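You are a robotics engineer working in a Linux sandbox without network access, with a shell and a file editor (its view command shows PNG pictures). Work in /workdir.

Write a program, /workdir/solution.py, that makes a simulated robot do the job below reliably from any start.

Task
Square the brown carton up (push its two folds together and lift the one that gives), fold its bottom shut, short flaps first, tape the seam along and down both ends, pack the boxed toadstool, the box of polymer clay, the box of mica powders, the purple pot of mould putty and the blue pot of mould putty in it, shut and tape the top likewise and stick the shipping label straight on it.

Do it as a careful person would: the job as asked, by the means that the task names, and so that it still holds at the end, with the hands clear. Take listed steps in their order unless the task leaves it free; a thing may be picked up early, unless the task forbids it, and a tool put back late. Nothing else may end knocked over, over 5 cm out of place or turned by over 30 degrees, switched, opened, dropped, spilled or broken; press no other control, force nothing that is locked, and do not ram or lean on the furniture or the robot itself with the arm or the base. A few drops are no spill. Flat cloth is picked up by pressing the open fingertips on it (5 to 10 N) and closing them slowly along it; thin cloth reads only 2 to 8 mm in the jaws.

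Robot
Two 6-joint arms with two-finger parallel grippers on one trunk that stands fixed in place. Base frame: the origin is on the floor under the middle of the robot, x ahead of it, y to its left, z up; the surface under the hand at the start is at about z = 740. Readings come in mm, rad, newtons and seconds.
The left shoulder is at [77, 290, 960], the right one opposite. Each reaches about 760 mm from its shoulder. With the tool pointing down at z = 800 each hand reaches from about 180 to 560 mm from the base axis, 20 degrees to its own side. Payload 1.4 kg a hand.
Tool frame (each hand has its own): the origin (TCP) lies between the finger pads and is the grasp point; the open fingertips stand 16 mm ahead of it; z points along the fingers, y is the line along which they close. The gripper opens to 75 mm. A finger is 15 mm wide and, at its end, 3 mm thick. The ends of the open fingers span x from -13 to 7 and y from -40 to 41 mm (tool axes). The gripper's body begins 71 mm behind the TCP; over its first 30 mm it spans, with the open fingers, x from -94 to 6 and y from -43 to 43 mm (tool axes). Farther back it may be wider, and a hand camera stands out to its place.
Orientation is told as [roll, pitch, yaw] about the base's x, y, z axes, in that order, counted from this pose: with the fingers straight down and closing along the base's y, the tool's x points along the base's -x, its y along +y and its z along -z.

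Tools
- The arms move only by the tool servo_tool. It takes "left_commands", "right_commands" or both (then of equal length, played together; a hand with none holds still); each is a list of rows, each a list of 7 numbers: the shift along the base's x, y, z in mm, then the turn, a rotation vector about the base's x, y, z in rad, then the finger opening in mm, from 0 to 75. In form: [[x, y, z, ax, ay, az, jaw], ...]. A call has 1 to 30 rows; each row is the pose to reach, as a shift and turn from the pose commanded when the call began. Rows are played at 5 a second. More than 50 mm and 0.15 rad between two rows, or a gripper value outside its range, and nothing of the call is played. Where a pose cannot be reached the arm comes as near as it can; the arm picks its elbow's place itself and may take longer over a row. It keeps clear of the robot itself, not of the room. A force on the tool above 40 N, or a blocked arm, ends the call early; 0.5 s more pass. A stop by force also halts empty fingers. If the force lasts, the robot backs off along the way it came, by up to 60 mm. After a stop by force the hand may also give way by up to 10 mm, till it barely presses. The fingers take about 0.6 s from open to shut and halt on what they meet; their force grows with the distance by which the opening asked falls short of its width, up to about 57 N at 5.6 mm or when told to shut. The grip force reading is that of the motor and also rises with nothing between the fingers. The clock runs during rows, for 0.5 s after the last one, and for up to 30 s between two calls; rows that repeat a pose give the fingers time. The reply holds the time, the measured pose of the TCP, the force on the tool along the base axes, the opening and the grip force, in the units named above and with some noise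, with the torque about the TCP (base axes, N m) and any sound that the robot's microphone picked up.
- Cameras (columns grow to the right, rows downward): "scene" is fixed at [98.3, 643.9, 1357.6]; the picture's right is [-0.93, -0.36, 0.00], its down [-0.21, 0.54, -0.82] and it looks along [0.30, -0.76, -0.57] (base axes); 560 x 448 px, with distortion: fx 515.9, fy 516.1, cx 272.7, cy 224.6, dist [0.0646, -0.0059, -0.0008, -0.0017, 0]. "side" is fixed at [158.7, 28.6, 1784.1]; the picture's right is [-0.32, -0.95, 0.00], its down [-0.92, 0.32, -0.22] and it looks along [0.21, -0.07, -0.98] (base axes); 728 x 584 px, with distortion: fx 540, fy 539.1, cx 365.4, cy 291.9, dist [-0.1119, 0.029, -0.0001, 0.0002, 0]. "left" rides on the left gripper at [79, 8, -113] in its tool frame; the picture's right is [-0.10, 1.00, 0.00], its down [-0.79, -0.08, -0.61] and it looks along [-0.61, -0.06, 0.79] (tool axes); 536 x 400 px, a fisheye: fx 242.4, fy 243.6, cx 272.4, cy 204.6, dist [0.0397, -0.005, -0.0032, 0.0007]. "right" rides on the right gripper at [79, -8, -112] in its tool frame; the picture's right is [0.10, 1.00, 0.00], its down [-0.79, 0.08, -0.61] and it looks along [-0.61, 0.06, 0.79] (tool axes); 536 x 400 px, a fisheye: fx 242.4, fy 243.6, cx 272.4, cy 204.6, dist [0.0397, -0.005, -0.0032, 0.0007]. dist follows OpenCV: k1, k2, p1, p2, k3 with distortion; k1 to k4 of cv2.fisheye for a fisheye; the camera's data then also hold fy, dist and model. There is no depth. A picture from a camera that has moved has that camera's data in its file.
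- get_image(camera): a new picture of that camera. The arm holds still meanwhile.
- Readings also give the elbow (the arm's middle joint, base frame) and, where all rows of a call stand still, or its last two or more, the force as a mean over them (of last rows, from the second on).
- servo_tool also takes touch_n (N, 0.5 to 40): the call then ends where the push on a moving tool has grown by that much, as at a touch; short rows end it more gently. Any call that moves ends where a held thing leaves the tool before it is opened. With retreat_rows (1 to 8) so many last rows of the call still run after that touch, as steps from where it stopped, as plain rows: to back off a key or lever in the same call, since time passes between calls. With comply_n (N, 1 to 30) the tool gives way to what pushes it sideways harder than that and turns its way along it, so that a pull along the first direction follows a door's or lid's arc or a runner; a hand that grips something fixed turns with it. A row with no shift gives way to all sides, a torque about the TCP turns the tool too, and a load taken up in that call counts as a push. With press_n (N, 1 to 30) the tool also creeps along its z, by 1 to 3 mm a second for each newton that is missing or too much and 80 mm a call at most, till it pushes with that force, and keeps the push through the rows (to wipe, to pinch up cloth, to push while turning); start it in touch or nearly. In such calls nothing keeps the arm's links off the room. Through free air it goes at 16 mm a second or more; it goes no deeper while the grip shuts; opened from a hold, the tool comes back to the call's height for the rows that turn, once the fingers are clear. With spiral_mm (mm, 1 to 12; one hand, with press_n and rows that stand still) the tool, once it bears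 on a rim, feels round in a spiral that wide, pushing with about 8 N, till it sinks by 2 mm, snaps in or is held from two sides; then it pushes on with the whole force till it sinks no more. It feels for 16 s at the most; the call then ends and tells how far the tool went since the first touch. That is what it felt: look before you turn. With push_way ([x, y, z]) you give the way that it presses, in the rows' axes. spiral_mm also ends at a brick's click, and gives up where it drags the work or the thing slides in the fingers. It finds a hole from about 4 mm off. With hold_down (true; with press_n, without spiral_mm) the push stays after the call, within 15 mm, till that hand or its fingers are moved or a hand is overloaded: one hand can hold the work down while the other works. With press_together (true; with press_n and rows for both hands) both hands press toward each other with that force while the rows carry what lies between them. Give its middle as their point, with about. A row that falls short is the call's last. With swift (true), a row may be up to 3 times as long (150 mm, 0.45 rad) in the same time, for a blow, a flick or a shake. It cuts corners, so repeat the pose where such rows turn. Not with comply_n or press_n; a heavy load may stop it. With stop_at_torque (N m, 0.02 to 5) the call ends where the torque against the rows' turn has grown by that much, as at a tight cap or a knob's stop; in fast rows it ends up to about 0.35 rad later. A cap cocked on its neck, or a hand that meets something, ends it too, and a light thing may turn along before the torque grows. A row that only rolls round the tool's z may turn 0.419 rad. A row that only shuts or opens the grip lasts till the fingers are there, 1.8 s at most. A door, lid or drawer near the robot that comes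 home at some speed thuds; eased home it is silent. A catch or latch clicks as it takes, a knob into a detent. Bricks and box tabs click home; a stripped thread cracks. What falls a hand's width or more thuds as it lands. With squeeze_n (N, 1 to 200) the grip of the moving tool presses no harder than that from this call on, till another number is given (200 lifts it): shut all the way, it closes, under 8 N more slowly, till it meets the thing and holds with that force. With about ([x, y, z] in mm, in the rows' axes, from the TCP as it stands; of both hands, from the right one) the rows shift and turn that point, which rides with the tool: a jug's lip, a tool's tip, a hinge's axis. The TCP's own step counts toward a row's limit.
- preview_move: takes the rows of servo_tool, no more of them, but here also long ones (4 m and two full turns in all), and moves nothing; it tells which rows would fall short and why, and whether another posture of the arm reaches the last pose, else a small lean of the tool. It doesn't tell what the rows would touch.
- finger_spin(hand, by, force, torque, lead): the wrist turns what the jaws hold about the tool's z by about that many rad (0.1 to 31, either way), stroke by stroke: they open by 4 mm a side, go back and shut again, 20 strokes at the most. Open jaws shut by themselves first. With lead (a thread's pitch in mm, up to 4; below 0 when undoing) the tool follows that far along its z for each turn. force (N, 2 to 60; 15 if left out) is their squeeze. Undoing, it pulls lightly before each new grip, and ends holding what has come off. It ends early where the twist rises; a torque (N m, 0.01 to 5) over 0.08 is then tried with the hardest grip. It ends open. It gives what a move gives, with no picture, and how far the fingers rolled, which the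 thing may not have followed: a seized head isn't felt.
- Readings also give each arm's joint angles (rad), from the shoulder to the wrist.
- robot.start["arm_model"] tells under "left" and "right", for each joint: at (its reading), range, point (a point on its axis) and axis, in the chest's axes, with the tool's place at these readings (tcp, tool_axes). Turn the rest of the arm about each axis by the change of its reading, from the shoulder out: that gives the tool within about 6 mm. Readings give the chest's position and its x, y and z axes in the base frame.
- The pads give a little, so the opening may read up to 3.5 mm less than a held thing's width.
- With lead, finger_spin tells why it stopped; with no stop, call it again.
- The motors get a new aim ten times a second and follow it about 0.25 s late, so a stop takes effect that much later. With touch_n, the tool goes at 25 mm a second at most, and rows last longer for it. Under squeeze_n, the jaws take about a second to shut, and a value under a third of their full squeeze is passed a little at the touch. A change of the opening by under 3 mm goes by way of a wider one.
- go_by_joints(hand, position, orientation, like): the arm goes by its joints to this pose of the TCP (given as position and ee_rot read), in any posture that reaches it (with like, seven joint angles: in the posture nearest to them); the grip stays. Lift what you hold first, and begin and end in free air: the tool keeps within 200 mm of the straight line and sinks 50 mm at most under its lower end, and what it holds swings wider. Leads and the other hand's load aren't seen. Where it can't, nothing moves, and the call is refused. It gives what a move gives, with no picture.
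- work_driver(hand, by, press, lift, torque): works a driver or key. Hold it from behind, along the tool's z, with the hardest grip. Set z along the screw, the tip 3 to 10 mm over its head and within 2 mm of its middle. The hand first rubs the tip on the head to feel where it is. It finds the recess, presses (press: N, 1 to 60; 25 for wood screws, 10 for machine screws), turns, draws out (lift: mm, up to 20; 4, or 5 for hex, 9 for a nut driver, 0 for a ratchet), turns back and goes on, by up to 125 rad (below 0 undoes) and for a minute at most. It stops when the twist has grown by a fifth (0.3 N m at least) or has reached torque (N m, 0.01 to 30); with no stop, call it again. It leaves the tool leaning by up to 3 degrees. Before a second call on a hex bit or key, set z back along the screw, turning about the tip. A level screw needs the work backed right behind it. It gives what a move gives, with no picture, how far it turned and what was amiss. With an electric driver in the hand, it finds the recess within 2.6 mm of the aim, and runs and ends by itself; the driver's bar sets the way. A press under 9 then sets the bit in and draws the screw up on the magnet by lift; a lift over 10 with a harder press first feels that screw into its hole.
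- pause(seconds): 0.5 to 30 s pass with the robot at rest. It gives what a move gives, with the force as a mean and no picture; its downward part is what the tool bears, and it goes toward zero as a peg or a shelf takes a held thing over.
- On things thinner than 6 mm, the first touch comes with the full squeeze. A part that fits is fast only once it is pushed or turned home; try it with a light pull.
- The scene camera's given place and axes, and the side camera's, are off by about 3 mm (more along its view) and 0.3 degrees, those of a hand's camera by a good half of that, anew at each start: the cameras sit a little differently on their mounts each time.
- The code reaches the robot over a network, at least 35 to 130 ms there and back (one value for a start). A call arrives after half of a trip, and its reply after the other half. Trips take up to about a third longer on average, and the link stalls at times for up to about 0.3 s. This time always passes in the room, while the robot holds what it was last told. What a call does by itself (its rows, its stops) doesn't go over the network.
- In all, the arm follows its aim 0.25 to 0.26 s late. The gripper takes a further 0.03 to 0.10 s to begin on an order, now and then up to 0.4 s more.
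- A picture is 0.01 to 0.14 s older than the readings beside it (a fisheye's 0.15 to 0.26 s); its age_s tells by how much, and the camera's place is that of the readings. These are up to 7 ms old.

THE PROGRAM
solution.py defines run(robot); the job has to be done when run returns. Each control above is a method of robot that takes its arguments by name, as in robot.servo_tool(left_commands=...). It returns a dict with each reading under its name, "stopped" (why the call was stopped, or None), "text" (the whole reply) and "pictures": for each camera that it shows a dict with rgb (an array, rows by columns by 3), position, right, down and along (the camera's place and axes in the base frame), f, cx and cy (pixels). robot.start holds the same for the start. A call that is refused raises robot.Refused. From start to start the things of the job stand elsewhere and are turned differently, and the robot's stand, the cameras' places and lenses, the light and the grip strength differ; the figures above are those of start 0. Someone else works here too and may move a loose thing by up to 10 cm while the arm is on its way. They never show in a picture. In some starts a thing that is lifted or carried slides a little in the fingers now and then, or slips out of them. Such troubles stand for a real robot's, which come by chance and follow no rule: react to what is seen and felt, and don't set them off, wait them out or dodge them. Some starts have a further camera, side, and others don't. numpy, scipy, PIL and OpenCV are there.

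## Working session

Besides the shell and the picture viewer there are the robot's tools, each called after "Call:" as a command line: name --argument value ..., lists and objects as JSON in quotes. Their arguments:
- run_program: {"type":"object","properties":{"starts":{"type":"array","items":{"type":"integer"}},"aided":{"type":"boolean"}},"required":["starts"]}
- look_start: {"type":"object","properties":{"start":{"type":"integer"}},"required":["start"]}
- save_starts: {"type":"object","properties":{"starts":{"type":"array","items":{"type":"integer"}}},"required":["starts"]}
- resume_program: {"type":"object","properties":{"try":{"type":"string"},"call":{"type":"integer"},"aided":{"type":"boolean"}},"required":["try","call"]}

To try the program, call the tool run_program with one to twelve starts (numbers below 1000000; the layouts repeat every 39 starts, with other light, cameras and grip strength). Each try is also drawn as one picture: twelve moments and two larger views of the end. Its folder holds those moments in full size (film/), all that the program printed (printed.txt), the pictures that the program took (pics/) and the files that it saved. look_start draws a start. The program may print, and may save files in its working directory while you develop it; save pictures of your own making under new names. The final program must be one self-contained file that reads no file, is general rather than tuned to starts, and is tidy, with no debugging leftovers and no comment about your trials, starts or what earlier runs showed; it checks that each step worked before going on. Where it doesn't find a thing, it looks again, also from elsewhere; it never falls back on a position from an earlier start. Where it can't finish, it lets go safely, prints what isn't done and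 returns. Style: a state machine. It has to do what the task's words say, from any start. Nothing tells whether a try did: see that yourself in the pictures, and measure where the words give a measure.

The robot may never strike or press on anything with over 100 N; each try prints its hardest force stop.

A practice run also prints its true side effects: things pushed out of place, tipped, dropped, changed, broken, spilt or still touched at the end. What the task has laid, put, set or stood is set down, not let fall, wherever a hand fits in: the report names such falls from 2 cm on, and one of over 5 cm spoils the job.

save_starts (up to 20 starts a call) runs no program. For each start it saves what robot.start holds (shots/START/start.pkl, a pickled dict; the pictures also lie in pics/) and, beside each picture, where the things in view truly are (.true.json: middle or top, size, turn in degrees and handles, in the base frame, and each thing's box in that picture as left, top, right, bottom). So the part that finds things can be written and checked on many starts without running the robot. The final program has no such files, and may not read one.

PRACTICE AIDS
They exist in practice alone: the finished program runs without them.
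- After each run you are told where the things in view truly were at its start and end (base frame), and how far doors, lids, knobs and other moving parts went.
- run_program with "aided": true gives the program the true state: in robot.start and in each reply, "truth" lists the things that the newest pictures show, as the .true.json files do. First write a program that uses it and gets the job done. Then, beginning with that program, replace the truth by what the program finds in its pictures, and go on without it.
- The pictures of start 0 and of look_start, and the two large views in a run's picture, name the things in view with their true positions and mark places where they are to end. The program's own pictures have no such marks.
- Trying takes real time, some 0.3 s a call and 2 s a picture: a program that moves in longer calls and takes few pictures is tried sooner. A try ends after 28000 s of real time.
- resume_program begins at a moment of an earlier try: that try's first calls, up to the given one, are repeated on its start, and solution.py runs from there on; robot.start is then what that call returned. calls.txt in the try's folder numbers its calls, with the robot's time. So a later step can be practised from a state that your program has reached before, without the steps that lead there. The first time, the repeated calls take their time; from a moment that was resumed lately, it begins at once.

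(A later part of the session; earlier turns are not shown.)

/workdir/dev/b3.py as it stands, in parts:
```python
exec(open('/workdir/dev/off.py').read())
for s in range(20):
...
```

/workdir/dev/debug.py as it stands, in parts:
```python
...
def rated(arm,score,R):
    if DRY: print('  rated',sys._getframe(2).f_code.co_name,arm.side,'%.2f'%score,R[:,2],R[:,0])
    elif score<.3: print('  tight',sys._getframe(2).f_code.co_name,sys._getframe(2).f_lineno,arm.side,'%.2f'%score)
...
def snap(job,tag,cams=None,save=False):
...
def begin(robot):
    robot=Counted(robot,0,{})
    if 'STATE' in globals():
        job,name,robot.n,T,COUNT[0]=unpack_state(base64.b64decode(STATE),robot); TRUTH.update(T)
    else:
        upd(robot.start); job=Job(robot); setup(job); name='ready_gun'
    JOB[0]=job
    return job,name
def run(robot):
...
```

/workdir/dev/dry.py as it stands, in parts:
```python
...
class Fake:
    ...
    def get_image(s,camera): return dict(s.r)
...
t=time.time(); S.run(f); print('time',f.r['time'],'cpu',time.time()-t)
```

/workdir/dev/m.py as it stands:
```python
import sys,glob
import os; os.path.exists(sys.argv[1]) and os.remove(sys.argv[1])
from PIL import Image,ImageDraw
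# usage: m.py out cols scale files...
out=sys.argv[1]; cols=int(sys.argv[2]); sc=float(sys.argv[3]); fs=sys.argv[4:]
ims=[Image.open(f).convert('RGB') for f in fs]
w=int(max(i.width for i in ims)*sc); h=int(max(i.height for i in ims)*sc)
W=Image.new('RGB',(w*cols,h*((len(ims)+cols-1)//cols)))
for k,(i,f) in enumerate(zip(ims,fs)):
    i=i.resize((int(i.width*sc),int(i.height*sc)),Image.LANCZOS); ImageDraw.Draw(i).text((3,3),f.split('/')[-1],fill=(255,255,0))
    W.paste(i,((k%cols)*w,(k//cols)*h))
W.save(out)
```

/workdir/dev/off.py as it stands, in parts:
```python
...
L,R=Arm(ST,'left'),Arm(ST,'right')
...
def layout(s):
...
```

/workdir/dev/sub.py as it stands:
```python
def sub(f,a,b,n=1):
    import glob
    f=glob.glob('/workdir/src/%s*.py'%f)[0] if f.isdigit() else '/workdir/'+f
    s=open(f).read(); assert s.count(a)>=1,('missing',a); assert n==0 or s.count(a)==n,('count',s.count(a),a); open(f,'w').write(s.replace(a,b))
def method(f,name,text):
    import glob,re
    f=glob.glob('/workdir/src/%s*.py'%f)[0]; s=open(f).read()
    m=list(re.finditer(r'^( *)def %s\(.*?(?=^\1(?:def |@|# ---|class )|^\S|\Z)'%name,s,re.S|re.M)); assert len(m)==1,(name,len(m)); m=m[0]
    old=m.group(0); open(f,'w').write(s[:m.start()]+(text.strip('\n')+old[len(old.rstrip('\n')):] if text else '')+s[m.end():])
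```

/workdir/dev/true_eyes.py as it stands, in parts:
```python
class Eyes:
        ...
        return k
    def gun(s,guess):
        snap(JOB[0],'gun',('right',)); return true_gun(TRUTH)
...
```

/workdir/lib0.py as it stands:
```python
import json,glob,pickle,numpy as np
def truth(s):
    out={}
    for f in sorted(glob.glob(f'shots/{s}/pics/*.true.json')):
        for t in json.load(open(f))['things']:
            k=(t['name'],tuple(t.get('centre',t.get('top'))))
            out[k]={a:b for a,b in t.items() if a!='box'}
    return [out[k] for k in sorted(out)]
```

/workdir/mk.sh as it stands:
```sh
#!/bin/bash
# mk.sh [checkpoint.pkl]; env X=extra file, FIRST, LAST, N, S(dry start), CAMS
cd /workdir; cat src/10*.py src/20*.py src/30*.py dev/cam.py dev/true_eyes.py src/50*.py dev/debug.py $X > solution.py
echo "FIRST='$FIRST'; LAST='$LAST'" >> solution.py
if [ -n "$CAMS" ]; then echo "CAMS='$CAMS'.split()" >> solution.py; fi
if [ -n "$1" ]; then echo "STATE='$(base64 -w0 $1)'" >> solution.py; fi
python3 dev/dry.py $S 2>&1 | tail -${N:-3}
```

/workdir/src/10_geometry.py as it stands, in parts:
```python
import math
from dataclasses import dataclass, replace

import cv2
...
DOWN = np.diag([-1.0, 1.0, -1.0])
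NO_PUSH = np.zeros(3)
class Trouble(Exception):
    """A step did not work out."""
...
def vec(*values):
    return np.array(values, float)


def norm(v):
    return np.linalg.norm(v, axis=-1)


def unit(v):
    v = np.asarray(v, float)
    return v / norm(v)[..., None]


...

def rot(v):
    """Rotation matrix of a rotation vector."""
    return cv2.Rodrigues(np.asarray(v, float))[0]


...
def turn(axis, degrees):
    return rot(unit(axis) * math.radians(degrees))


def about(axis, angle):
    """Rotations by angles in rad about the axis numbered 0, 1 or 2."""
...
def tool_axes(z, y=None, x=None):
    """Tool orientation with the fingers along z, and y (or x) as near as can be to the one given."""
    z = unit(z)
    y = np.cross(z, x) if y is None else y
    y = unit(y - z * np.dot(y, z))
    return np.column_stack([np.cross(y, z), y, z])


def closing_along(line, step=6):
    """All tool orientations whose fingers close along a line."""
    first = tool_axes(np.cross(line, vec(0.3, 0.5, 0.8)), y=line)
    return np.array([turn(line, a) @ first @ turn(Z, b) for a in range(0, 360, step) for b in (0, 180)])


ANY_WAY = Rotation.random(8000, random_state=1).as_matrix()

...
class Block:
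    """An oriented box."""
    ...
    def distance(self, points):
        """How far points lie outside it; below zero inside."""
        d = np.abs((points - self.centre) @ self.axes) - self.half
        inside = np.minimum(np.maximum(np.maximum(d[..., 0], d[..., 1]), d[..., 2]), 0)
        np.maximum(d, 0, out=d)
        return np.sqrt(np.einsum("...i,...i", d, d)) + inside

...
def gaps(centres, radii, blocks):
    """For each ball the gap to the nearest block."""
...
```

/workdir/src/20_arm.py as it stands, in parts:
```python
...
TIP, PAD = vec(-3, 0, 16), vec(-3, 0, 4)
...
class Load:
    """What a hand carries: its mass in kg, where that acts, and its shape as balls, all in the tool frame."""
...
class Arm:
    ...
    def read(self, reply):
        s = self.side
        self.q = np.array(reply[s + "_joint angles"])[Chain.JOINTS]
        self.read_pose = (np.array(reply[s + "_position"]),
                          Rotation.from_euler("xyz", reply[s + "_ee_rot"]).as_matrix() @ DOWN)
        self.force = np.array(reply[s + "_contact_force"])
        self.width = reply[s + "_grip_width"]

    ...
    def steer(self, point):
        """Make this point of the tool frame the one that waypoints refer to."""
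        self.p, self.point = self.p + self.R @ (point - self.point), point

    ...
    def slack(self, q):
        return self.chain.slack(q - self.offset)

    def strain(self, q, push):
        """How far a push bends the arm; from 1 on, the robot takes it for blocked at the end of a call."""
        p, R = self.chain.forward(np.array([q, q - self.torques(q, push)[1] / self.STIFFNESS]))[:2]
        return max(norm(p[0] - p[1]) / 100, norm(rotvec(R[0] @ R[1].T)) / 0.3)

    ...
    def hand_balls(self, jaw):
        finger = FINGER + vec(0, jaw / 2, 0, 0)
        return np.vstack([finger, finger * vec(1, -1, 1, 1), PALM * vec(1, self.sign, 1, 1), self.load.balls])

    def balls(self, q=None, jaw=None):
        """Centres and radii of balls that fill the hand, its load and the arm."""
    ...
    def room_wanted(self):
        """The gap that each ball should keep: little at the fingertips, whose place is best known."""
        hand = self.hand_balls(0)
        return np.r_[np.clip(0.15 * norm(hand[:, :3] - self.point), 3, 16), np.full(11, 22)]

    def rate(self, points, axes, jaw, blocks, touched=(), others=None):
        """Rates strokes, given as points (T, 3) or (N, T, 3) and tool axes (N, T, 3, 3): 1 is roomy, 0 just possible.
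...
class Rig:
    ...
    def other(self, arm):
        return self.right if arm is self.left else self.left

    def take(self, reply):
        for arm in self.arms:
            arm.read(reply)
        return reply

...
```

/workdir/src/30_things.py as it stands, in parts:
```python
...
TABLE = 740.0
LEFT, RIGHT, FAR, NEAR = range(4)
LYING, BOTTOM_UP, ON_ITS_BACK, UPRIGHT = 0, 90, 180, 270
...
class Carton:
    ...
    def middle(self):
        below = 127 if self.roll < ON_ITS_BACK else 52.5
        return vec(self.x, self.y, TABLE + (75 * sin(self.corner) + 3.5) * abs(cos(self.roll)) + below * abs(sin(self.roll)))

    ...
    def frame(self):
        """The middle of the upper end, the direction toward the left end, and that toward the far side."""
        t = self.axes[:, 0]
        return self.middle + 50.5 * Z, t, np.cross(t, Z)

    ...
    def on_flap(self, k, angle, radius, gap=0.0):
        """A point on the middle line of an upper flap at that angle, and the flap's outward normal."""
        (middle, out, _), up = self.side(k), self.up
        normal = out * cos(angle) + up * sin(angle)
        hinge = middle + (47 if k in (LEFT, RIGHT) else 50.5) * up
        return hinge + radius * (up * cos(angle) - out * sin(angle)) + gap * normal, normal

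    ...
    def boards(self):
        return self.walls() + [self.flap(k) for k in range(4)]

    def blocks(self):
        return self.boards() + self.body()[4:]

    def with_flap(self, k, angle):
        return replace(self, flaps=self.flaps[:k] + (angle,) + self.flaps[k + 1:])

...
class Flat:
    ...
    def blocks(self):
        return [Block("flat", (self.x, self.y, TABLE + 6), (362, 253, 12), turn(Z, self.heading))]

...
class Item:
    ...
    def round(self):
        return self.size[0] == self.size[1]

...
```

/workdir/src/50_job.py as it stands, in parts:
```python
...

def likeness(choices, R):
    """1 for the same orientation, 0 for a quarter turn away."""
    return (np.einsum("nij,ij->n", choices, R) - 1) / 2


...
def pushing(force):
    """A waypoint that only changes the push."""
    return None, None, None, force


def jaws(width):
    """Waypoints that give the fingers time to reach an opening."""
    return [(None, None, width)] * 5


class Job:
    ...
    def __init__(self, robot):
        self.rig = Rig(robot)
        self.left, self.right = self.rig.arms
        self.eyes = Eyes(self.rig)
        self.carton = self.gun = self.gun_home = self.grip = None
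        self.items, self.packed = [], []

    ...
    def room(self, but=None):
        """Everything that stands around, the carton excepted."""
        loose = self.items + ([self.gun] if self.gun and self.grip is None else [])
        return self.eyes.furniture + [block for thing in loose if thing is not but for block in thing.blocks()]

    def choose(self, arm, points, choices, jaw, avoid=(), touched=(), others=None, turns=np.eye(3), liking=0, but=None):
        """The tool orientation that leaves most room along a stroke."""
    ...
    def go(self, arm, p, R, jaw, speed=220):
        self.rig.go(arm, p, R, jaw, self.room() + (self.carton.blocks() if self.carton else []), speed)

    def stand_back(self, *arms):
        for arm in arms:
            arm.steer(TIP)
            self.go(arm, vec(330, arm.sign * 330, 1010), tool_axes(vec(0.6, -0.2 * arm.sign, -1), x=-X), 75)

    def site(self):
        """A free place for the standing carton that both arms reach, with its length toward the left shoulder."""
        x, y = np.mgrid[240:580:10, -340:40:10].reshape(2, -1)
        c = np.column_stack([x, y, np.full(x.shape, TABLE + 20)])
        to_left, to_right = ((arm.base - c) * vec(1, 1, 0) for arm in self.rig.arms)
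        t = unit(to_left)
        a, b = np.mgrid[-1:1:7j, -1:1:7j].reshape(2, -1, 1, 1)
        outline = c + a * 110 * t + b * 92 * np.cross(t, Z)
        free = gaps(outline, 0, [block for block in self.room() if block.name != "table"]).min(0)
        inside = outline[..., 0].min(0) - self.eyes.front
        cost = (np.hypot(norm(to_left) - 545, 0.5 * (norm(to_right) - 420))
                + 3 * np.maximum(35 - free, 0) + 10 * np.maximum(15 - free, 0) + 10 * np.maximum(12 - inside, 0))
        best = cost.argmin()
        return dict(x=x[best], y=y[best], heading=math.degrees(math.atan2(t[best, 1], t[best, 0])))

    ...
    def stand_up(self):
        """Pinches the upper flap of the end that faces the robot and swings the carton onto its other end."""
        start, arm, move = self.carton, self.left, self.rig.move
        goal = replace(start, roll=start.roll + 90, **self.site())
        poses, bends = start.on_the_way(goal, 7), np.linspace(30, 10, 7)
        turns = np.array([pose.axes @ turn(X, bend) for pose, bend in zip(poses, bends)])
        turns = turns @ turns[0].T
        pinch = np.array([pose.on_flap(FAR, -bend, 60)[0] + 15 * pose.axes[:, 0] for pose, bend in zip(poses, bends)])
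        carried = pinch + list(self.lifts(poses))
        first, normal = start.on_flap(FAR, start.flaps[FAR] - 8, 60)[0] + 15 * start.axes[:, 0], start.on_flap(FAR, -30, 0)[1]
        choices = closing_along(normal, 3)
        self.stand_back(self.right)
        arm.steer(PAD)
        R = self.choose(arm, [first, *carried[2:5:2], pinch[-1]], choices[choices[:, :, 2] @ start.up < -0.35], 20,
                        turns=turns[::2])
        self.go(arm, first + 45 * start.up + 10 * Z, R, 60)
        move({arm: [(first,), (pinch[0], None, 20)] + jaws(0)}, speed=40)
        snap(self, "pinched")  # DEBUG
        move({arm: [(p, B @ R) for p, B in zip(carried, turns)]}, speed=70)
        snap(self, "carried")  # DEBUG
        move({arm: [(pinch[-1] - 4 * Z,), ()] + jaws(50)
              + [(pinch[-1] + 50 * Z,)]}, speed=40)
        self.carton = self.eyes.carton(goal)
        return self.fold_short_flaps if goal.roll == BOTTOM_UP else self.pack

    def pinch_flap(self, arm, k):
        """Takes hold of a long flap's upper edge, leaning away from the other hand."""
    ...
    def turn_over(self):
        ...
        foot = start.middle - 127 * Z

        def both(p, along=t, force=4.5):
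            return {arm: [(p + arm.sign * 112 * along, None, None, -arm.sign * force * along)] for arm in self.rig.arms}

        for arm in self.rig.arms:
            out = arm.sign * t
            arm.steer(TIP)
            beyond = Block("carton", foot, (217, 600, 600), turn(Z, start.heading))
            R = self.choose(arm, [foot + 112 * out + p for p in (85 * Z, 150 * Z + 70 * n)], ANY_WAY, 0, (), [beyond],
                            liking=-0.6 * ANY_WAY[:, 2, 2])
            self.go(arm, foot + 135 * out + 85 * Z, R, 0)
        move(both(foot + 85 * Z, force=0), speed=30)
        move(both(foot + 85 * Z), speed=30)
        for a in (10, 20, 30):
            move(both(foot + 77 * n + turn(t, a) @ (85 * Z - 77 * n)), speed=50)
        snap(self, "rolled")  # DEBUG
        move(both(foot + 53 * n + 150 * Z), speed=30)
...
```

```bash
cd /workdir && cat > /tmp/ed.py <<'EOF'
import sys; sys.path.insert(0,'/workdir/dev')
from sub import *
method('50','pack','''
    # ------------------------------------------------------------ packing

    def spread_flap(self):
        """Bends the left flap outward, which makes room for the hand's camera."""
        carton, arm, holder = self.carton, self.left, self.right
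        self.stand_back(arm)
        self.pinch_flap(holder, NEAR)
        angles = np.linspace(carton.flaps[LEFT] + 20, -115, 12)
        points, normals = zip(*[carton.on_flap(LEFT, a, 58, -7) for a in angles])
        choices = closing_along(carton.across, 3)
        R = self.choose(arm, [points[0] + 30 * Z, *points[::3]], choices, 0, liking=-3 * choices[:, 2, 2])
        self.go(arm, points[0] + 30 * Z, R, 0)
        path = [(p, R, None, normal * np.interp(-a, (0, 20, 136), (0, 2, 5))) for p, normal, a in zip(points, normals, angles)]
        self.rig.move({arm: path, holder: [pushing(push * vec(-0.7, -0.7, 0.7) - 2 * Z) for *_, push in path]}, speed=50)
        snap(self, "spread")  # DEBUG
        self.rig.move({arm: [(p, R, None, NO_PUSH) for p in points[:4:-1]], holder: [(), pushing(NO_PUSH)]}, speed=70)
        self.carton = carton.with_flap(LEFT, -60)
        self.rig.move({holder: jaws(50) + [(holder.p + 45 * Z,)]})
        self.stand_back(arm, holder)
        self.carton = self.eyes.carton(self.carton)
        return self.pack

    def plan_slots(self):
        """Two rows along the carton. The boxes that are farthest away go to the far end, where the hand leans most."""
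        first, second, third, *pots = sorted(self.items, key=lambda item: (item.round, -norm(item.top - self.left.base)))
        short, long = sorted((first, second), key=lambda item: item.size[0])
        slots = {}
        for across, row, gap in ((35, (short, *pots), 8), (-35, (long, third), 12)):
            end = -105
            for item in row:
                slots[item.name] = (end + gap + item.size[0] / 2, across)
                end += gap + item.size[0]
        return slots

    def grip_for(self, item, placed):
        """Poses of the left hand to take an item and to set it down; the hand leans alike on it in both."""
        arm, leans = self.left, np.mgrid[-10:51:4, 0:(1 if item.round else 15):14].reshape(2, -1).T

        def best(thing, yaws, jaw, blocks, rise, weight):
            ways = np.array([(yaw, off, side) for yaw in yaws for off in (-14, -5, 0, 5, 14) for side in (-14, -7, 0, 7, 14)])
            yaw, off, side = np.radians(ways.T)
            level = about(2, math.radians(thing.heading) + yaw + off) @ about(0, side)
            for lean, shift in leans:
                axes = level @ turn(Y, -lean) @ DOWN
                points = thing.top - 10 * Z + shift * about(2, math.radians(thing.heading) + yaw)[:, :, 0]
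                score = np.minimum(arm.rate(points[:, None] + np.outer(rise, Z), axes[:, None], jaw, blocks), 0.7)
                score -= 0.8 * abs(side) + (0 if thing.round else weight) * abs(off)
                k = score.argmax()
                yield score[k], (points[k], axes[k])

        half_turns = range(0, 360, 40 if item.round else 180)
        inside = self.carton.boards() + [block for thing in self.packed for block in thing.blocks()]
        pairs = zip(best(item, half_turns, min(75, item.size[1] + 24), self.room(item), (0, 50), 1),
                    best(placed, (0,), item.size[1] + 7, inside, (0, 35, 70, 110, 170), 4))
        (score, take), (other_score, put) = max(pairs, key=lambda pair: pair[0][0] + pair[1][0] + min(pair[0][0], pair[1][0]))
        rated(arm, score, take[1]), rated(arm, other_score, put[1])  # DEBUG
        if min(score, other_score) < -1:
            raise Trouble(f"no grip takes the {item.name} into the carton")
        return take, put

    def pack(self):
        if not self.items:
            return self.fold_short_flaps
        carton, arm, move = self.carton, self.left, self.rig.move
        self.slots = self.slots or self.plan_slots()
        item = min(self.items, key=lambda thing: self.slots[thing.name])
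        (along, across), (top, t, n) = self.slots[item.name], carton.frame()
        x, y, _ = top + along * t + across * n
        placed = replace(item, x=x, y=y, heading=carton.heading + 180, level=TABLE + 8)
        arm.steer(PAD)
        (take, take_axes), (put, put_axes) = self.grip_for(item, placed)
        self.go(arm, take + 55 * Z, take_axes, min(75, item.size[1] + 24))
        move({arm: [(take,), ()] + jaws(0)}, speed=50)
        arm.load = Load(0.1, PAD, [(*PAD + take_axes.T @ (item.top - 15 * Z - take), item.size[0] / 2)])
        self.items.remove(item)
        move({arm: [(take + 55 * Z,)]}, speed=70)
        snap(self, "taken")  # DEBUG
        self.go(arm, put + 185 * Z, put_axes, 0, speed=150)
        move({arm: [(put + 50 * Z,)]}, speed=70)
        move({arm: [(put,), ()]}, speed=35)
        snap(self, "put", ("left",))  # DEBUG
        arm.load = Load()
        move({arm: jaws(item.size[1] + 7) + [(put + 30 * Z,)]}, speed=35)
        move({arm: [(put + 170 * Z,)]})
        self.packed.append(placed)
        self.carton = self.eyes.carton(carton)
        return self.pack
''')
sub('50','self.items, self.packed = [], []','self.items, self.packed, self.slots = [], [], None')
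sub('50','''        self.carton = self.eyes.carton(goal)
        return self.pack
''','''        self.carton = self.eyes.carton(goal)
        return self.spread_flap
''')
sub('50','self.fold_short_flaps if goal.roll == BOTTOM_UP else self.pack','self.fold_short_flaps')
sub('50','Block("carton", foot, (217, 600, 600)','Block("carton", foot + 20 * n, (217, 300, 560)')
sub('50','(85 * Z, 150 * Z + 70 * n)','(85 * Z, 150 * Z + 53 * n)')
sub('dev/debug.py','    JOB[0]=job\n','    JOB[0]=job; job.__dict__.setdefault("slots",None)\n')
EOF
python3 /tmp/ed.py; FIRST=spread_flap LAST=label N=40 CAMS="scene" ./mk.sh runs/048_start1/ck_157.pkl
```

```text
  rated pinch_flap right 0.97 [ 0.1  0.2 -1. ] [-0.8  0.6  0.1]
  rated spread_flap left 1.03 [ 0.2 -0.2 -1. ] [-0.7  0.6 -0.3]
  rated pack left 0.70 [ 0.6 -0.3 -0.7] [-0.7  0.3 -0.7]
  rated pack left -0.35 [ 0.6 -0.2 -0.7] [-0.5  0.6 -0.6]
  rated pack left 0.24 [ 0.2 -0.7 -0.7] [ 0.1  0.7 -0.7]
  rated pack left 0.01 [ 0.4 -0.6 -0.7] [-0.6  0.3 -0.7]
  rated pack left 0.70 [-0.  -0.7 -0.7] [ 0.   0.7 -0.7]
  rated pack left -0.42 [ 0.7 -0.1 -0.7] [-0.6  0.5 -0.6]
  rated pack left 0.70 [ 0.5 -0.3 -0.8] [-0.7  0.4 -0.6]
  rated pack left -0.46 [ 0.3 -0.5 -0.8] [-0.7  0.4 -0.5]
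  rated pack left 0.70 [ 0.3  0.  -1. ] [-1.  -0.  -0.3]
  rated pack left -0.30 [ 0.4  0.  -0.9] [-0.7  0.6 -0.3]
  rated pinch_flap left 1.07 [ 0.7 -0.5 -0.5] [-0.3  0.5 -0.8]
  rated bend_short_flap right 1.04 [ 0.3 -0.3 -0.9] [-0.5  0.7 -0.4]
  rated bend_short_flap right 1.06 [ 0.3 -0.3 -0.9] [-0.5  0.7 -0.4]
  rated bend_short_flap right 1.04 [ 0.3 -0.3 -0.9] [-0.5  0.7 -0.4]
  rated bend_short_flap right 1.05 [ 0.3 -0.3 -0.9] [-0.5  0.7 -0.4]
  rated pinch_flap right 0.97 [ 0.1  0.2 -1. ] [-0.8  0.6  0.1]
  rated bend_short_flap left 1.07 [ 0.1 -0.1 -1. ] [-0.7  0.7 -0.2]
  rated bend_short_flap left 1.15 [ 0.3 -0.3 -0.9] [-0.5  0.7 -0.4]
  rated bend_short_flap left 1.18 [ 0.4 -0.6 -0.7] [-0.4  0.6 -0.7]
  rated bend_short_flap left 1.10 [ 0.7 -0.6 -0.5] [-0.4  0.3 -0.9]
  rated fold_long_flaps right 0.45 [ 0.2  0.2 -1. ] [-0.6 -0.7 -0.3]
  rated fold_long_flaps left -0.17 [ 0.7 -0.6 -0.2] [-0.2  0.1 -1. ]
  rated fold_long_flaps right 1.07 [ 0.1  0.1 -1. ] [-0.6 -0.7 -0.2]
  rated fold_long_flaps left 1.06 [ 0.7 -0.6 -0.5] [-0.4  0.3 -0.9]
  rated tape left 1.30 [ 0.4 -0.4 -0.8] [-0.6  0.5 -0.6]
  rated tape left 1.03 [-0.  -0.7 -0.7] [-0.8  0.4 -0.4]
time 358.2999999999999 cpu 8.536246061325073
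```

```bash
cd /workdir && cat >> dev/debug.py <<'EOF'
def limits(arm,p,R,jaw,blocks,rise=(0,)):
    out=[]
    for h in rise:
        c,r=arm.balls(arm.angles(p+h*Z,R),jaw); w=arm.room_wanted(); hb=arm.hand_balls(jaw)
        for j,b in enumerate(blocks):
            g=b.distance(c)-r; i=(g/w).argmin(); out.append((round(g[i]/w[i],2),round(g[i],1),h,b.name,j,hb[i].round().tolist() if i<len(hb) else i-len(hb)))
    print('   limits',*[str(o).replace('np.float64','') for o in sorted(out,key=lambda o:o[0])[:3]])
EOF
python3 - <<'EOF'
import sys; sys.path.insert(0,'/workdir/dev')
from sub import *
sub('50','''        if min(score, other_score) < -1:''','''        DRY and limits(arm, *put, item.size[1] + 7, inside, (0, 35, 70, 110, 170))  # DEBUG
        if min(score, other_score) < -1:''')
EOF
FIRST=spread_flap LAST=fold_short_flaps N=40 CAMS="scene" ./mk.sh runs/048_start1/ck_157.pkl
```

```text
  rated pinch_flap right 0.97 [ 0.1  0.2 -1. ] [-0.8  0.6  0.1]
  rated spread_flap left 1.03 [ 0.2 -0.2 -1. ] [-0.7  0.6 -0.3]
  rated pack left 0.70 [ 0.6 -0.3 -0.7] [-0.7  0.3 -0.7]
  rated pack left -0.35 [ 0.6 -0.2 -0.7] [-0.5  0.6 -0.6]
   limits ((0.19), (1.7), 70, 'flap', 6, [-8.0, 42.0, -54.0, 12.0]) ((0.21), (3.3), 0, 'wall', 0, [84.0, 8.0, -119.0, 16.0]) ((0.22), (1.9), 35, 'flap', 6, [-8.0, 42.0, -54.0, 12.0])
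  rated pack left 0.24 [ 0.2 -0.7 -0.7] [ 0.1  0.7 -0.7]
  rated pack left 0.01 [ 0.4 -0.6 -0.7] [-0.6  0.3 -0.7]
   limits ((0.21), (1.2), 0, 'boxed toadstool', 8, [-4.0, 30.0, -32.0, 8.0]) ((0.58), (5.2), 70, 'flap', 7, [-8.0, -34.0, -54.0, 12.0]) ((0.59), (9.4), 0, 'wall', 0, [84.0, 8.0, -119.0, 16.0])
  rated pack left 0.70 [-0.  -0.7 -0.7] [ 0.   0.7 -0.7]
  rated pack left -0.42 [ 0.7 -0.1 -0.7] [-0.6  0.5 -0.6]
   limits ((-0.22), (-3.6), 35, 'flap', 4, [84.0, 8.0, -119.0, 16.0]) ((-0.13), (-2.1), 70, 'flap', 4, [84.0, 8.0, -119.0, 16.0]) ((-0.09), (-1.4), 0, 'flap', 4, [30.0, 5.0, -121.0, 6.0])
  rated pack left 0.70 [ 0.5 -0.3 -0.8] [-0.7  0.4 -0.6]
  rated pack left -0.46 [ 0.3 -0.5 -0.8] [-0.7  0.4 -0.5]
   limits ((-0.26), (-1.4), 0, 'pot of mould putty', 11, [-33.0, 34.0, -13.0, 5.0]) ((-0.25), (-4.0), 0, 'flap', 4, [30.0, 5.0, -121.0, 6.0]) ((-0.23), (-2.1), 70, 'flap', 7, [-8.0, -42.0, -54.0, 12.0])
  rated pack left 0.70 [ 0.3  0.  -1. ] [-1.  -0.  -0.3]
  rated pack left -0.30 [ 0.4  0.  -0.9] [-0.7  0.6 -0.3]
   limits ((-0.11), (-1.7), 0, 'flap', 4, [55.0, 7.0, -121.0, 6.0]) ((0.09), (1.4), 35, 'flap', 6, [-83.0, 42.0, -57.0, 12.0]) ((0.11), (1.7), 0, 'flap', 6, [-83.0, 42.0, -57.0, 12.0])
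time 157.30000000000004 cpu 3.885172128677368
```

Call:
resume_program --try "048_start1" --call 157 --aided true

```text
start 1: the program ran to its end; ended at 376 s after 17 calls; force stops 0; side effects: none; picture: runs/049_start1/film.png
truly, at the start (base frame, mm): brown carton middle [505.0, 35.0, 742.0], turned -90.0 degrees; boxed toadstool middle [611.0, 346.0, 761.0], turned 155.0 degrees; brown carton inside top [460.0, 35.0, 818.0], turned -90.0 degrees; box of polymer clay middle [553.0, 222.0, 757.0], turned -32.0 degrees; box of mica powders middle [638.0, 186.0, 756.0], turned -100.0 degrees; pot of mould putty middle [460.0, 227.0, 761.0], turned 107.0 degrees; pot of mould putty middle [417.0, 336.0, 761.0], turned 16.0 degrees; shipping label middle [675.0, -285.0, 815.0], turned -90.0 degrees; brown carton left bottom flap middle [420.0, 65.0, 748.0], turned to 0.0 degrees (shut 90.0, open 0.0); red tape gun middle [469.0, -378.0, 769.0], turned 6.0 degrees; brown carton front bottom flap middle [416.0, 35.0, 742.0], turned to 0.0 degrees (shut 90.0, open 0.0); brown carton left wall middle [505.0, 65.0, 748.0], turned to 2.0 degrees (shut 90.0, open 0.0); brown carton left top flap middle [590.0, 65.0, 748.0], turned to 0.0 degrees (shut 90.0, open 0.0); brown carton right bottom flap middle [420.0, -145.0, 744.0], turned to -0.0 degrees (shut 90.0, open 0.0); brown carton front top flap middle [594.0, 35.0, 742.0], turned to 0.0 degrees (shut 90.0, open 0.0); brown carton back bottom flap middle [416.0, -115.0, 751.0], turned to 0.0 degrees (shut 90.0, open 0.0)
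truly, at the end (base frame, mm): brown carton middle [481.0, 8.0, 792.0], turned -41.0 degrees; boxed toadstool middle [611.0, 346.0, 761.0], turned 155.0 degrees; brown carton inside top [431.0, -50.0, 748.0], turned -41.0 degrees; box of polymer clay middle [553.0, 222.0, 757.0], turned -32.0 degrees; box of mica powders middle [639.0, 195.0, 756.0], turned -101.0 degrees; pot of mould putty middle [460.0, 227.0, 761.0], turned 107.0 degrees; pot of mould putty middle [417.0, 336.0, 761.0], turned 16.0 degrees; shipping label middle [675.0, -285.0, 815.0], turned -90.0 degrees; brown carton back top flap middle [379.0, -107.0, 881.0], turned to -1.4 degrees (shut 90.0, open 0.0); brown carton right top flap middle [511.0, -119.0, 877.0], turned to 0.3 degrees (shut 90.0, open 0.0); red tape gun middle [483.0, -425.0, 769.0], turned 48.0 degrees; brown carton back wall middle [379.0, -107.0, 792.0], turned to 89.2 degrees (shut 90.0, open 0.0); brown carton left top flap middle [342.0, 27.0, 876.0], turned to -14.1 degrees (shut 90.0, open 0.0); brown carton right wall middle [511.0, -119.0, 792.0], turned to 90.8 degrees (shut 90.0, open 0.0); brown carton back bottom flap middle [404.0, -78.0, 742.0], turned to 90.0 degrees (shut 90.0, open 0.0); brown carton left wall middle [349.0, 20.0, 792.0], turned to 90.8 degrees (shut 90.0, open 0.0)
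truly, parts that move: brown carton left bottom flap turns from 90 (shut) to 0 (open) degrees: 0 at the start, 0 to 90 on the way, 89.8 at the end; brown carton front bottom flap turns from 90 (shut) to 0 (open) degrees: 0 at the start, 0 to 90.2 on the way, 90.1 at the end; brown carton left wall turns from 90 (shut) to 0 (open) degrees: 2 at the start, 2 to 90.8 on the way, 90.8 at the end; brown carton left top flap turns from 90 (shut) to 0 (open) degrees: 0 at the start, -30.4 to 1.2 on the way, -14.1 at the end; brown carton right bottom flap turns from 90 (shut) to 0 (open) degrees: -0 at the start, -0 to 90 on the way, 89.8 at the end; brown carton front top flap turns from 90 (shut) to 0 (open) degrees: 0 at the start, 0 to 0.4 on the way, 0.4 at the end; brown carton back bottom flap turns from 90 (shut) to 0 (open) degrees: 0 at the start, 0 to 90.3 on the way, 90 at the end; brown carton right wall turns from 90 (shut) to 0 (open) degrees: 90.8 at the start, 90.8 to 90.8 on the way, 90.8 at the end
28 spread bb=90 bt=-12 lb=90 lt=-30 lw=91 (513,-11,799|142,93) l(44,-32,32)w0 r(2,8,-2)w2 
29 carton bb=90 lt=-14 lw=91 (481,8,792|139,90) l(0,-2,-1)w75 r(0,2,1)w75 
TROUBLE unexpected [('spread_flap', 1035), ('carton', 643)]
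```

```bash
cd /workdir && cat dev/a10.py; cat > dev/b4.py <<'EOF'
exec(open('/workdir/dev/off.py').read())
import itertools
x,y=np.mgrid[220:580:10,-340:300:10].reshape(2,-1); c=np.column_stack([x,y,np.full(x.shape,760.)])
tl=(L.base-c)*vec(1,1,0); t=unit(tl); rr=norm((R.base-c)[:,:2])
a,b=np.mgrid[-1:1:9j,-1:1:7j].reshape(2,-1,1,1); outline=c+a*109*t+b*79*np.cross(t,Z)
for s in range(20):
    flat,items=layout(s); front=flat.x-160
    free=np.array([gaps(outline,0,i.blocks()).min(0)>25 for i in items]); on=x>front+85
    out=[]
    for keep in (5,3,1):
        r,k=min((norm(tl)[k],k) for S in itertools.combinations(range(5),keep) for k in [np.where(free[list(S)].all(0)&on,norm(tl),999).argmin()])
        out.append('%3d (%3d,%4d) R%3d'%(r,x[k],y[k],rr[k]))
    print('%2d (%3d,%4d)'%(s,flat.x,flat.y),' | '.join(out),' items from R',sorted(int(norm((i.top-R.base)[:2])) for i in items))
EOF
python3 dev/b4.py
```

```text
import sys,pickle; sys.path.insert(0,'/workdir'); sys.path.insert(0,'/workdir/dev')
from cam import *
ims=[]
xs=np.arange(800,100,-3.); ys=np.arange(400,-620,-3.)
P=np.stack(np.broadcast_arrays(xs[:,None],ys[None],750.),-1)
for s in range(20):
    st=pickle.load(open(f'/workdir/shots/{s}/start.pkl','rb')); v=View(st['pictures']['side'])
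    im=v.sample(P).astype(float); im=np.clip(im*110/im.mean(),0,255).astype(np.uint8)
    for x in range(200,800,100):
        for y in range(-600,400,100): cv2.circle(im,(int((400-y)/3),int((800-x)/3)),2 if y==0 and x==400 else 1,(255,255,0) if y else (255,0,255),-1)
    cv2.putText(im,str(s),(3,16),0,.6,(255,255,0),2); ims.append(im)
cv2.imwrite('/workdir/pics/a.png',np.vstack([np.hstack(ims[i:i+4]) for i in range(0,20,4)])[...,::-1])
 0 (310,-187) 180 (240, 290) R616 | 180 (240, 290) R616 | 180 (240, 290) R616  items from R [423, 508, 566, 610, 625]
 1 (505, -40) 439 (440,  80) R537 | 395 (440, 190) R620 | 380 (440, 290) R701  items from R [661, 718, 729, 755, 849]
 2 (463,-172) 420 (390,  40) R473 | 330 (390, 290) R676 | 330 (390, 290) R676  items from R [603, 641, 656, 666, 761]
 3 (429,-125) 468 (360, -60) R384 | 300 (360, 290) R661 | 300 (360, 290) R661  items from R [530, 586, 631, 631, 727]
 4 (388,-135) 420 (320, -30) R374 | 260 (320, 290) R644 | 260 (320, 290) R644  items from R [532, 577, 601, 636, 718]
 5 (459,-109) 473 (390, -40) R420 | 402 (390,  70) R495 | 351 (390, 180) R582  items from R [538, 565, 638, 664, 737]
 6 (366,-267) 240 (300, 290) R637 | 240 (300, 290) R637 | 240 (300, 290) R637  items from R [390, 461, 476, 520, 556]
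 7 (355, -90) 325 (290,  70) R435 | 274 (290, 150) R505 | 230 (290, 290) R633  items from R [565, 573, 602, 646, 689]
 8 (426,-112) 460 (360, -50) R390 | 377 (360,  70) R476 | 300 (360, 290) R661  items from R [532, 600, 611, 637, 708]
 9 (386,-127) 449 (330, -60) R361 | 260 (320, 290) R644 | 260 (320, 290) R644  items from R [495, 573, 642, 683, 727]
10 (455,-140) 473 (390, -40) R420 | 330 (390, 290) R676 | 330 (390, 290) R676  items from R [481, 563, 593, 666, 672]
11 (440,-174) 438 (370, -10) R424 | 310 (370, 290) R666 | 310 (370, 290) R666  items from R [576, 632, 641, 705, 761]
12 (488, -95) 509 (420, -60) R432 | 432 (420,  60) R509 | 360 (420, 290) R691  items from R [492, 590, 641, 652, 734]
13 (504, -82) 452 (430,  40) R502 | 395 (430, 160) R590 | 370 (430, 290) R696  items from R [649, 651, 732, 735, 757]
14 (341, -66) 326 (270,  50) R408 | 232 (270, 200) R542 | 210 (270, 290) R626  items from R [579, 590, 683, 686, 761]
15 (499,-251) 370 (430, 290) R696 | 370 (430, 290) R696 | 370 (430, 290) R696  items from R [451, 500, 532, 587, 661]
16 (432,-149) 460 (360, -50) R390 | 300 (360, 290) R661 | 300 (360, 290) R661  items from R [464, 540, 559, 636, 699]
17 (387,-247) 260 (320, 290) R644 | 260 (320, 290) R644 | 260 (320, 290) R644  items from R [402, 481, 512, 528, 620]
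18 (449,-181) 527 (380,-120) R367 | 320 (380, 290) R671 | 320 (380, 290) R671  items from R [493, 534, 625, 643, 713]
19 (505,-140) 496 (440, -20) R472 | 380 (440, 290) R701 | 380 (440, 290) R701  items from R [539, 608, 672, 710, 723]
```

```bash
cd /workdir && cat > /tmp/ed.py <<'EOF'
import sys; sys.path.insert(0,'/workdir/dev')
from sub import *
method('50','spread_flap','')
sub('50','return self.spread_flap','return self.pack')
method('50','plan_slots','''
    def plan_slots(self):
        """Places along and across the carton, in the order of packing: two rows, the farthest boxes at the far end."""
        first, second, third, *pots = sorted(self.items, key=lambda item: (item.round, -norm(item.top - self.left.base)))
        short, long = sorted((first, second), key=lambda item: item.size[0])
        return {short.name: (short.size[0] / 2 - 97, 35), long.name: (long.size[0] / 2 - 98, -35),
                third.name: (long.size[0] + third.size[0] / 2 - 89, -35),
                pots[0].name: (70, 33), pots[1].name: (short.size[0] / 2 - 27, 35)}
''')
method('50','grip_for','''
    def grips(self, arm, item, taking, but=None):
        """For each of HOLDS on an item, the best pose of a hand and its rating."""
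        inside = item.level > TABLE
        blocks = self.carton.boards() + ([b for thing in self.packed for b in thing.blocks()] if inside else self.room(but))
        offs = (0,) if item.round else (-14, -7, 0, 7, 14) if taking else (-4, 0, 4)
        yaws = [a + b for a in (0, 180) for b in ((0,) if not item.round else range(-20, 21, 5) if inside else range(0, 180, 15))]
        yaw, off, side = np.radians([(item.heading + a, b, c) for a in yaws for b in offs for c in (-15, -8, 0, 8, 15)]).T
        axes = about(2, yaw + off) @ about(0, side) @ about(1, -np.radians(HOLDS[:, :1])) @ DOWN
        points = item.top - 10 * Z + HOLDS[:, 1:, None] * (0 if item.round else item.size[0]) * about(2, yaw)[:, :, 0]
        strokes = points.reshape(-1, 1, 3) + np.outer((0, 35, 70, 170) if inside else (0, 55), Z)
        score = arm.rate(strokes, axes.reshape(-1, 1, 3, 3), item.size[1] + (7 if inside else 20), blocks).reshape(len(HOLDS), -1)
        score = np.minimum(score + 0.4 * inside, 0.9) - (0.3 if inside else 1) * abs(side) - abs(off)
        best = np.arange(len(HOLDS)), score.argmax(1)
        return score[best], list(zip(points[best], axes[best]))

    def transfer_plan(self, arm, takes, puts):
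        """The best pair of grips to take an item and to set it down; it may be tilted a little in between."""
        tilt, shift = np.moveaxis(abs(HOLDS[:, None] - HOLDS), -1, 0)
        score = (np.minimum.outer(takes[0], puts[0]) + 0.2 * np.add.outer(takes[0], puts[0])) / 1.4 - (tilt / 22) ** 2 - 50 * shift
        i, j = np.unravel_index(score.argmax(), score.shape)
        return Transfer(score[i, j], arm, takes[1][i], puts[1][j])

    def free_spots(self, item, arm):
        """Free places on the table for an item, the handiest for an arm first."""
        x, y = np.mgrid[200:640:15, -380:380:15].reshape(2, -1)
        spots = np.column_stack([x, y, np.full(x.shape, TABLE + 20)])
        free = gaps(spots, 0, [b for b in self.room(item) + self.carton.blocks() if b.name != "table"])
        fit = (free > item.size[0] / 2 + 30) & (self.eyes.on_table(spots) > 45)
        spots, cost = spots[fit], (abs(norm((spots - arm.base)[:, :2]) - 400) - 2 * np.minimum(free, 110))[fit]
        cost += 3 * np.maximum(norm((spots - self.rig.other(arm).base)[:, :2]) - 580, 0)
        for _ in range(8):
            if len(spots):
                spot = spots[cost.argmin()]
                spots, cost = (part[norm(spots - spot) > 50] for part in (spots, cost))
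                for a in (0,) if item.round else (0, -45, 45, 90):
                    yield replace(item, x=spot[0], y=spot[1], heading=bearing(spot - arm.base) + a)

    def way_in(self, item, slot):
        """Where to put an item next and how: into its slot, or else where a hand can take it anew for that."""
        arms = self.rig.arms
        takes, puts = ({arm: self.grips(arm, thing, thing is item, item) for arm in arms} for thing in (item, slot))
        best = max((self.transfer_plan(arm, takes[arm], puts[arm]) for arm in arms), key=lambda plan: plan.score)
        packer, goal, worth = max(arms, key=lambda arm: puts[arm][0].max()), slot, best.score + 0.25
        for spot in self.free_spots(item, packer):
            if worth > min(0.55, puts[packer][0].max()):
                break
            second = self.transfer_plan(packer, self.grips(packer, spot, True, item), puts[packer])
            for arm in arms:
                if min(second.score, takes[arm][0].max()) > worth:
                    first = self.transfer_plan(arm, takes[arm], self.grips(arm, spot, False, item))
                    if min(first.score, second.score) > worth:
                        best, goal, worth = first, spot, min(first.score, second.score)
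        if worth < -0.5:
            raise Trouble(f"no grip takes the {item.name} into the carton")
        return best, goal
''')
method('50','pack','''
    def pack(self):
        if not self.items:
            return self.fold_short_flaps
        carton, move = self.carton, self.rig.move
        self.slots = self.slots or self.plan_slots()
        item = next(item for name in self.slots for item in self.items if item.name == name)
        (along, across), (top, t, n) = self.slots[item.name], carton.frame()
        x, y, _ = top + along * t + across * n
        plan, goal = self.way_in(item, replace(item, x=x, y=y, heading=carton.heading, level=TABLE + 8))
        arm, (take, take_axes), (put, put_axes) = plan.arm, plan.take, plan.put
        print(item.name, arm.side, "%.2f" % plan.score, goal.top, take_axes[:, 2], put_axes[:, 2])  # DEBUG
        self.stand_back(self.rig.other(arm))
        arm.steer(PAD)
        self.go(arm, take + 55 * Z, take_axes, min(75, item.size[1] + 24))
        move({arm: [(take,), ()] + jaws(0)}, speed=50)
        arm.load = Load(0.1, PAD, [(*PAD + take_axes.T @ (item.top - 15 * Z - take), item.size[0] / 2)])
        self.items.remove(item)
        move({arm: [(take + 55 * Z,)]}, speed=70)
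        above = put + (180 if goal.level > TABLE else 55) * Z
        self.go(arm, above, put_axes, 0, speed=150)
        move({arm: [(put + 50 * Z,)]}, speed=70)
        move({arm: [(put,), ()]}, speed=35)
        snap(self, "put", (arm.side,))  # DEBUG
        arm.load = Load()
        move({arm: jaws(item.size[1] + 7) + [(put + 30 * Z,)]}, speed=35)
        move({arm: [(above,)]})
        (self.packed if goal.level > TABLE else self.items).append(self.eyes.item(goal))
        self.carton = self.eyes.carton(carton)
        return self.pack
''')
sub('50','''def likeness(''','''# How a hand holds an item: its lean (degrees) about the line of closing, and how far along the item from its middle.
HOLDS = np.array([(lean, shift) for lean in range(-15, 51, 5) for shift in (0, 0.15, 0.3)])
Transfer = namedtuple("Transfer", "score arm take put")


def likeness(''')
sub('10','import math\n','import math\nfrom collections import namedtuple\n')
sub('10','def rot(v):','''def bearing(v):
    return math.degrees(math.atan2(v[1], v[0]))


def rot(v):''')
sub('50','math.degrees(math.atan2(t[best, 1], t[best, 0]))','bearing(t[best])')
sub('dev/true_eyes.py','''    def gun(s,guess):''','''    def on_table(s,p): return np.minimum(p[...,0]-s.front,395-p[...,1])
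    def item(s,guess):
        if DRY: return guess
        r=JOB[0].rig.robot.get_image(camera='side')
        c=[t for t in r['truth'] if t['name'][:8]==guess.name[:8] and 'size' in t and norm(vec(*t['centre'])-guess.top)<50]
        print('  item',[(vec(*t['centre'])-guess.top+guess.size[2]/2*Z,round((t['yaw']-guess.heading+90)%180-90),t.get('tilt')) for t in c])
        return replace(guess,x=c[0]['centre'][0],y=c[0]['centre'][1],heading=c[0]['yaw']) if c else guess
    def gun(s,guess):''')
sub('50','''            arm.steer(TIP)
            self.go(arm, vec(330, arm.sign * 330, 1010), tool_axes(vec(0.6, -0.2 * arm.sign, -1), x=-X), 75)''','''            arm.steer(TIP)
            place = vec(330, arm.sign * 330, 1010)
            if norm(arm.p - place) > 1:
                self.go(arm, place, tool_axes(vec(0.6, -0.2 * arm.sign, -1), x=-X), 75)''')
EOF
python3 /tmp/ed.py; FIRST=pack LAST=fold_short_flaps N=40 CAMS="scene" ./mk.sh runs/048_start1/ck_157.pkl
```

```text
boxed toadstool left 0.64 [533.  -96.6 790. ] [ 0.7 -0.3 -0.6] [ 0.7 -0.3 -0.6]
box of mica powders left 0.33 [ 486.3 -148.8  780. ] [ 0.1 -0.8 -0.6] [ 0.5 -0.6 -0.6]
box of polymer clay left 0.43 [427.5 -97.6 782. ] [ 0.5 -0.3 -0.8] [ 0.3 -0.6 -0.8]
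pot of mould putty right 0.66 [432.8 -12.2 790. ] [ 0.6  0.4 -0.6] [-0.3  0.7 -0.6]
pot of mould putty2 left 0.50 [480.2 -50.7 790. ] [ 0.4  0.1 -0.9] [ 0.5 -0.1 -0.9]
TROUBLE the left hand cannot reach [480. -51. 960.] [('pack', 1120), ('go', 721), ('go', 393)]
time 123.79999999999998 cpu 4.31630539894104
```

```bash
cd /workdir && cat > /tmp/ed.py <<'EOF'
import sys; sys.path.insert(0,'/workdir/dev')
from sub import *
sub('10','''ANY_WAY = ''','''NUDGES = np.array([turn(turn(Z, a) @ X, b) for b in range(0, 60, 3) for a in range(0, 360, 20)])
ANY_WAY = ''')
sub('20','''    def strain(self''','''    def eased(self, p, R):
        """The pose, tilted no more than it takes to reach it."""
        return p, NUDGES[np.minimum(self.slack(self.angles(p, NUDGES @ R)), 0.01).argmax()] @ R

    def strain(self''')
sub('50','(0, 35, 70, 170) if inside','(0, 35, 70, 110) if inside')
sub('50','''        above = put + (180 if goal.level > TABLE else 55) * Z
        self.go(arm, above, put_axes, 0, speed=150)
        move({arm: [(put + 50 * Z,)]}, speed=70)
''','''        above = [arm.eased(put + height * Z, put_axes) for height in ((195, 110, 50) if goal.level > TABLE else (55,))]
        self.go(arm, *above[0], 0, speed=150)
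        move({arm: above}, speed=70)
''')
sub('50','move({arm: [(above,)]})','move({arm: above[::-1]})')
EOF
python3 /tmp/ed.py; FIRST=pack LAST=label N=4 CAMS="scene" ./mk.sh runs/048_start1/ck_157.pkl
```

```text
  rated fold_long_flaps left 1.06 [ 0.7 -0.6 -0.5] [-0.4  0.3 -0.9]
  rated tape left 1.30 [ 0.4 -0.4 -0.8] [-0.6  0.5 -0.6]
  rated tape left 1.03 [-0.  -0.7 -0.7] [-0.8  0.4 -0.4]
time 340.8999999999999 cpu 9.99728775024414
```

Call:
resume_program --try "048_start1" --call 157 --aided true

```text
start 1: the program ran to its end; ended at 451 s after 57 calls; force stops 1, the hardest at 40 N; side effects: pk clay is still touched; pk clay was dropped, not set down; box of polymer clay was let fall 24 cm into its place; picture: runs/050_start1/film.png
truly, at the start (base frame, mm): brown carton middle [505.0, 35.0, 742.0], turned -90.0 degrees; boxed toadstool middle [611.0, 346.0, 761.0], turned 155.0 degrees; brown carton inside top [460.0, 35.0, 818.0], turned -90.0 degrees; box of polymer clay middle [553.0, 222.0, 757.0], turned -32.0 degrees; box of mica powders middle [638.0, 186.0, 756.0], turned -100.0 degrees; pot of mould putty middle [460.0, 227.0, 761.0], turned 107.0 degrees; pot of mould putty middle [417.0, 336.0, 761.0], turned 16.0 degrees; shipping label middle [675.0, -285.0, 815.0], turned -90.0 degrees; brown carton left bottom flap middle [420.0, 65.0, 748.0], turned to 0.0 degrees (shut 90.0, open 0.0); red tape gun middle [469.0, -378.0, 769.0], turned 6.0 degrees; brown carton front bottom flap middle [416.0, 35.0, 742.0], turned to 0.0 degrees (shut 90.0, open 0.0); brown carton left wall middle [505.0, 65.0, 748.0], turned to 2.0 degrees (shut 90.0, open 0.0); brown carton left top flap middle [590.0, 65.0, 748.0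], turned to 0.0 degrees (shut 90.0, open 0.0); brown carton right bottom flap middle [420.0, -145.0, 744.0], turned to -0.0 degrees (shut 90.0, open 0.0); brown carton front top flap middle [594.0, 35.0, 742.0], turned to 0.0 degrees (shut 90.0, open 0.0); brown carton back bottom flap middle [416.0, -115.0, 751.0], turned to 0.0 degrees (shut 90.0, open 0.0)
truly, at the end (base frame, mm): brown carton middle [511.0, -42.0, 792.0], turned -42.0 degrees; boxed toadstool middle [530.0, -114.0, 768.0], turned 141.0 degrees; box of polymer clay middle [359.0, 152.0, 757.0], turned -52.0 degrees; box of mica powders middle [478.0, -163.0, 763.0], turned -44.0 degrees; pot of mould putty middle [376.0, 131.0, 795.0], turned -79.0 degrees; pot of mould putty middle [417.0, 336.0, 761.0], turned 16.0 degrees; shipping label middle [675.0, -285.0, 815.0], turned -90.0 degrees; brown carton left wall middle [379.0, -26.0, 792.0], turned to 90.8 degrees (shut 90.0, open 0.0); brown carton left top flap middle [387.0, -34.0, 876.0], turned to 16.8 degrees (shut 90.0, open 0.0); brown carton left bottom flap middle [407.0, -52.0, 745.0], turned to 89.8 degrees (shut 90.0, open 0.0); brown carton front bottom flap middle [485.0, -70.0, 742.0], turned to 90.1 degrees (shut 90.0, open 0.0); brown carton front top flap middle [511.0, -42.0, 881.0], turned to 0.4 degrees (shut 90.0, open 0.0); brown carton back top flap middle [406.0, -155.0, 881.0], turned to -1.4 degrees (shut 90.0, open 0.0); brown carton back bottom flap middle [432.0, -126.0, 742.0], turned to 90.0 degrees (shut 90.0, open 0.0); brown carton back wall middle [406.0, -154.0, 792.0], turned to 89.2 degrees (shut 90.0, open 0.0); brown carton right bottom flap middle [510.0, -144.0, 745.0], turned to 89.8 degrees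 (shut 90.0, open 0.0)
truly, parts that move: brown carton left bottom flap turns from 90 (shut) to 0 (open) degrees: 0 at the start, 0 to 89.8 on the way, 89.8 at the end; brown carton front bottom flap turns from 90 (shut) to 0 (open) degrees: 0 at the start, 0 to 90.1 on the way, 90.1 at the end; brown carton left wall turns from 90 (shut) to 0 (open) degrees: 2 at the start, 2 to 90.8 on the way, 90.8 at the end; brown carton left top flap turns from 90 (shut) to 0 (open) degrees: 0 at the start, 0 to 33.6 on the way, 16.8 at the end; brown carton right bottom flap turns from 90 (shut) to 0 (open) degrees: -0 at the start, -0 to 89.8 on the way, 89.8 at the end; brown carton front top flap turns from 90 (shut) to 0 (open) degrees: 0 at the start, 0 to 0.4 on the way, 0.4 at the end; brown carton back bottom flap turns from 90 (shut) to 0 (open) degrees: 0 at the start, 0 to 90.1 on the way, 90 at the end; brown carton right top flap turns from 90 (shut) to 0 (open) degrees: 0.3 at the start, 0.3 to 0.3 on the way, 0.3 at the end
boxed toadstool left 0.64 [533.  -96.6 790. ] [ 0.7 -0.3 -0.6] [ 0.7 -0.3 -0.6]
28 put bb=90 fb=90 lb=90 lw=91 rb=90 (515,-26,792|139,90) l(1,-3,6)w49 r(-1,1,1)w74 
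  item [(array([ 3. , -3.4, -1. ]), 4, 0)]
29 carton fb=90 lw=91 rb=90 (515,-26,792|139,90) l(0,0,-7)w60 r(-1,1,1)w74 
CK 174 pack
box of mica powders left 0.33 [ 486.3 -148.8  780. ] [ 0.1 -0.8 -0.6] [ 0.5 -0.6 -0.6]
30 put bb=90 fb=90 lb=90 lw=91 rb=90 (515,-26,792|139,90) l(1,-4,8)w34 r(-2,1,1)w74 
  item [(array([-8.3, -1.2, -1. ]), -1, 0)]
31 carton bb=90 lw=91 rb=90 (512,-30,792|140,90) l(2,-1,-5)w43 r(-2,1,1)w74 
CK 189 pack
box of polymer clay left 0.43 [ 425.7 -103.2  782. ] [ 0.5 -0.3 -0.8] [ 0.3 -0.6 -0.8]
32 put bb=90 fb=90 lb=90 lt=34 lw=91 rb=90 (511,-31,792|140,90) l(9,-12,37)w54 r(-2,1,1)w74 
  item []
33 carton bb=90 lb=90 lt=17 lw=91 (511,-42,792|138,90) l(-3,1,-11)w63 r(-2,1,1)w74 
CK 203 pack
pot of mould putty left 0.90 [380. 130. 782.] [ 0.1  0.2 -1. ] [-0.2 -0.2 -1. ]
34 put bb=90 fb=90 lb=90 lt=17 lw=91 rb=90 (511,-42,792|138,90) l(0,0,35)w53 r(-2,1,1)w74 thud
TROUBLE stopped in row 3 (left hand): the force on the tool passed its limit at 40 N (the readings are from after the stop); the commanded pose is now the measured one [('pack', 1130), ('move', 392), ('play', 438)]
```

```bash
cd /workdir && python3 dev/m.py /tmp/m.png 3 0.9 runs/050_start1/s{28,30,31,32,33}*left.png runs/050_start1/s33*scene.png
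```

```text
(no output)
```

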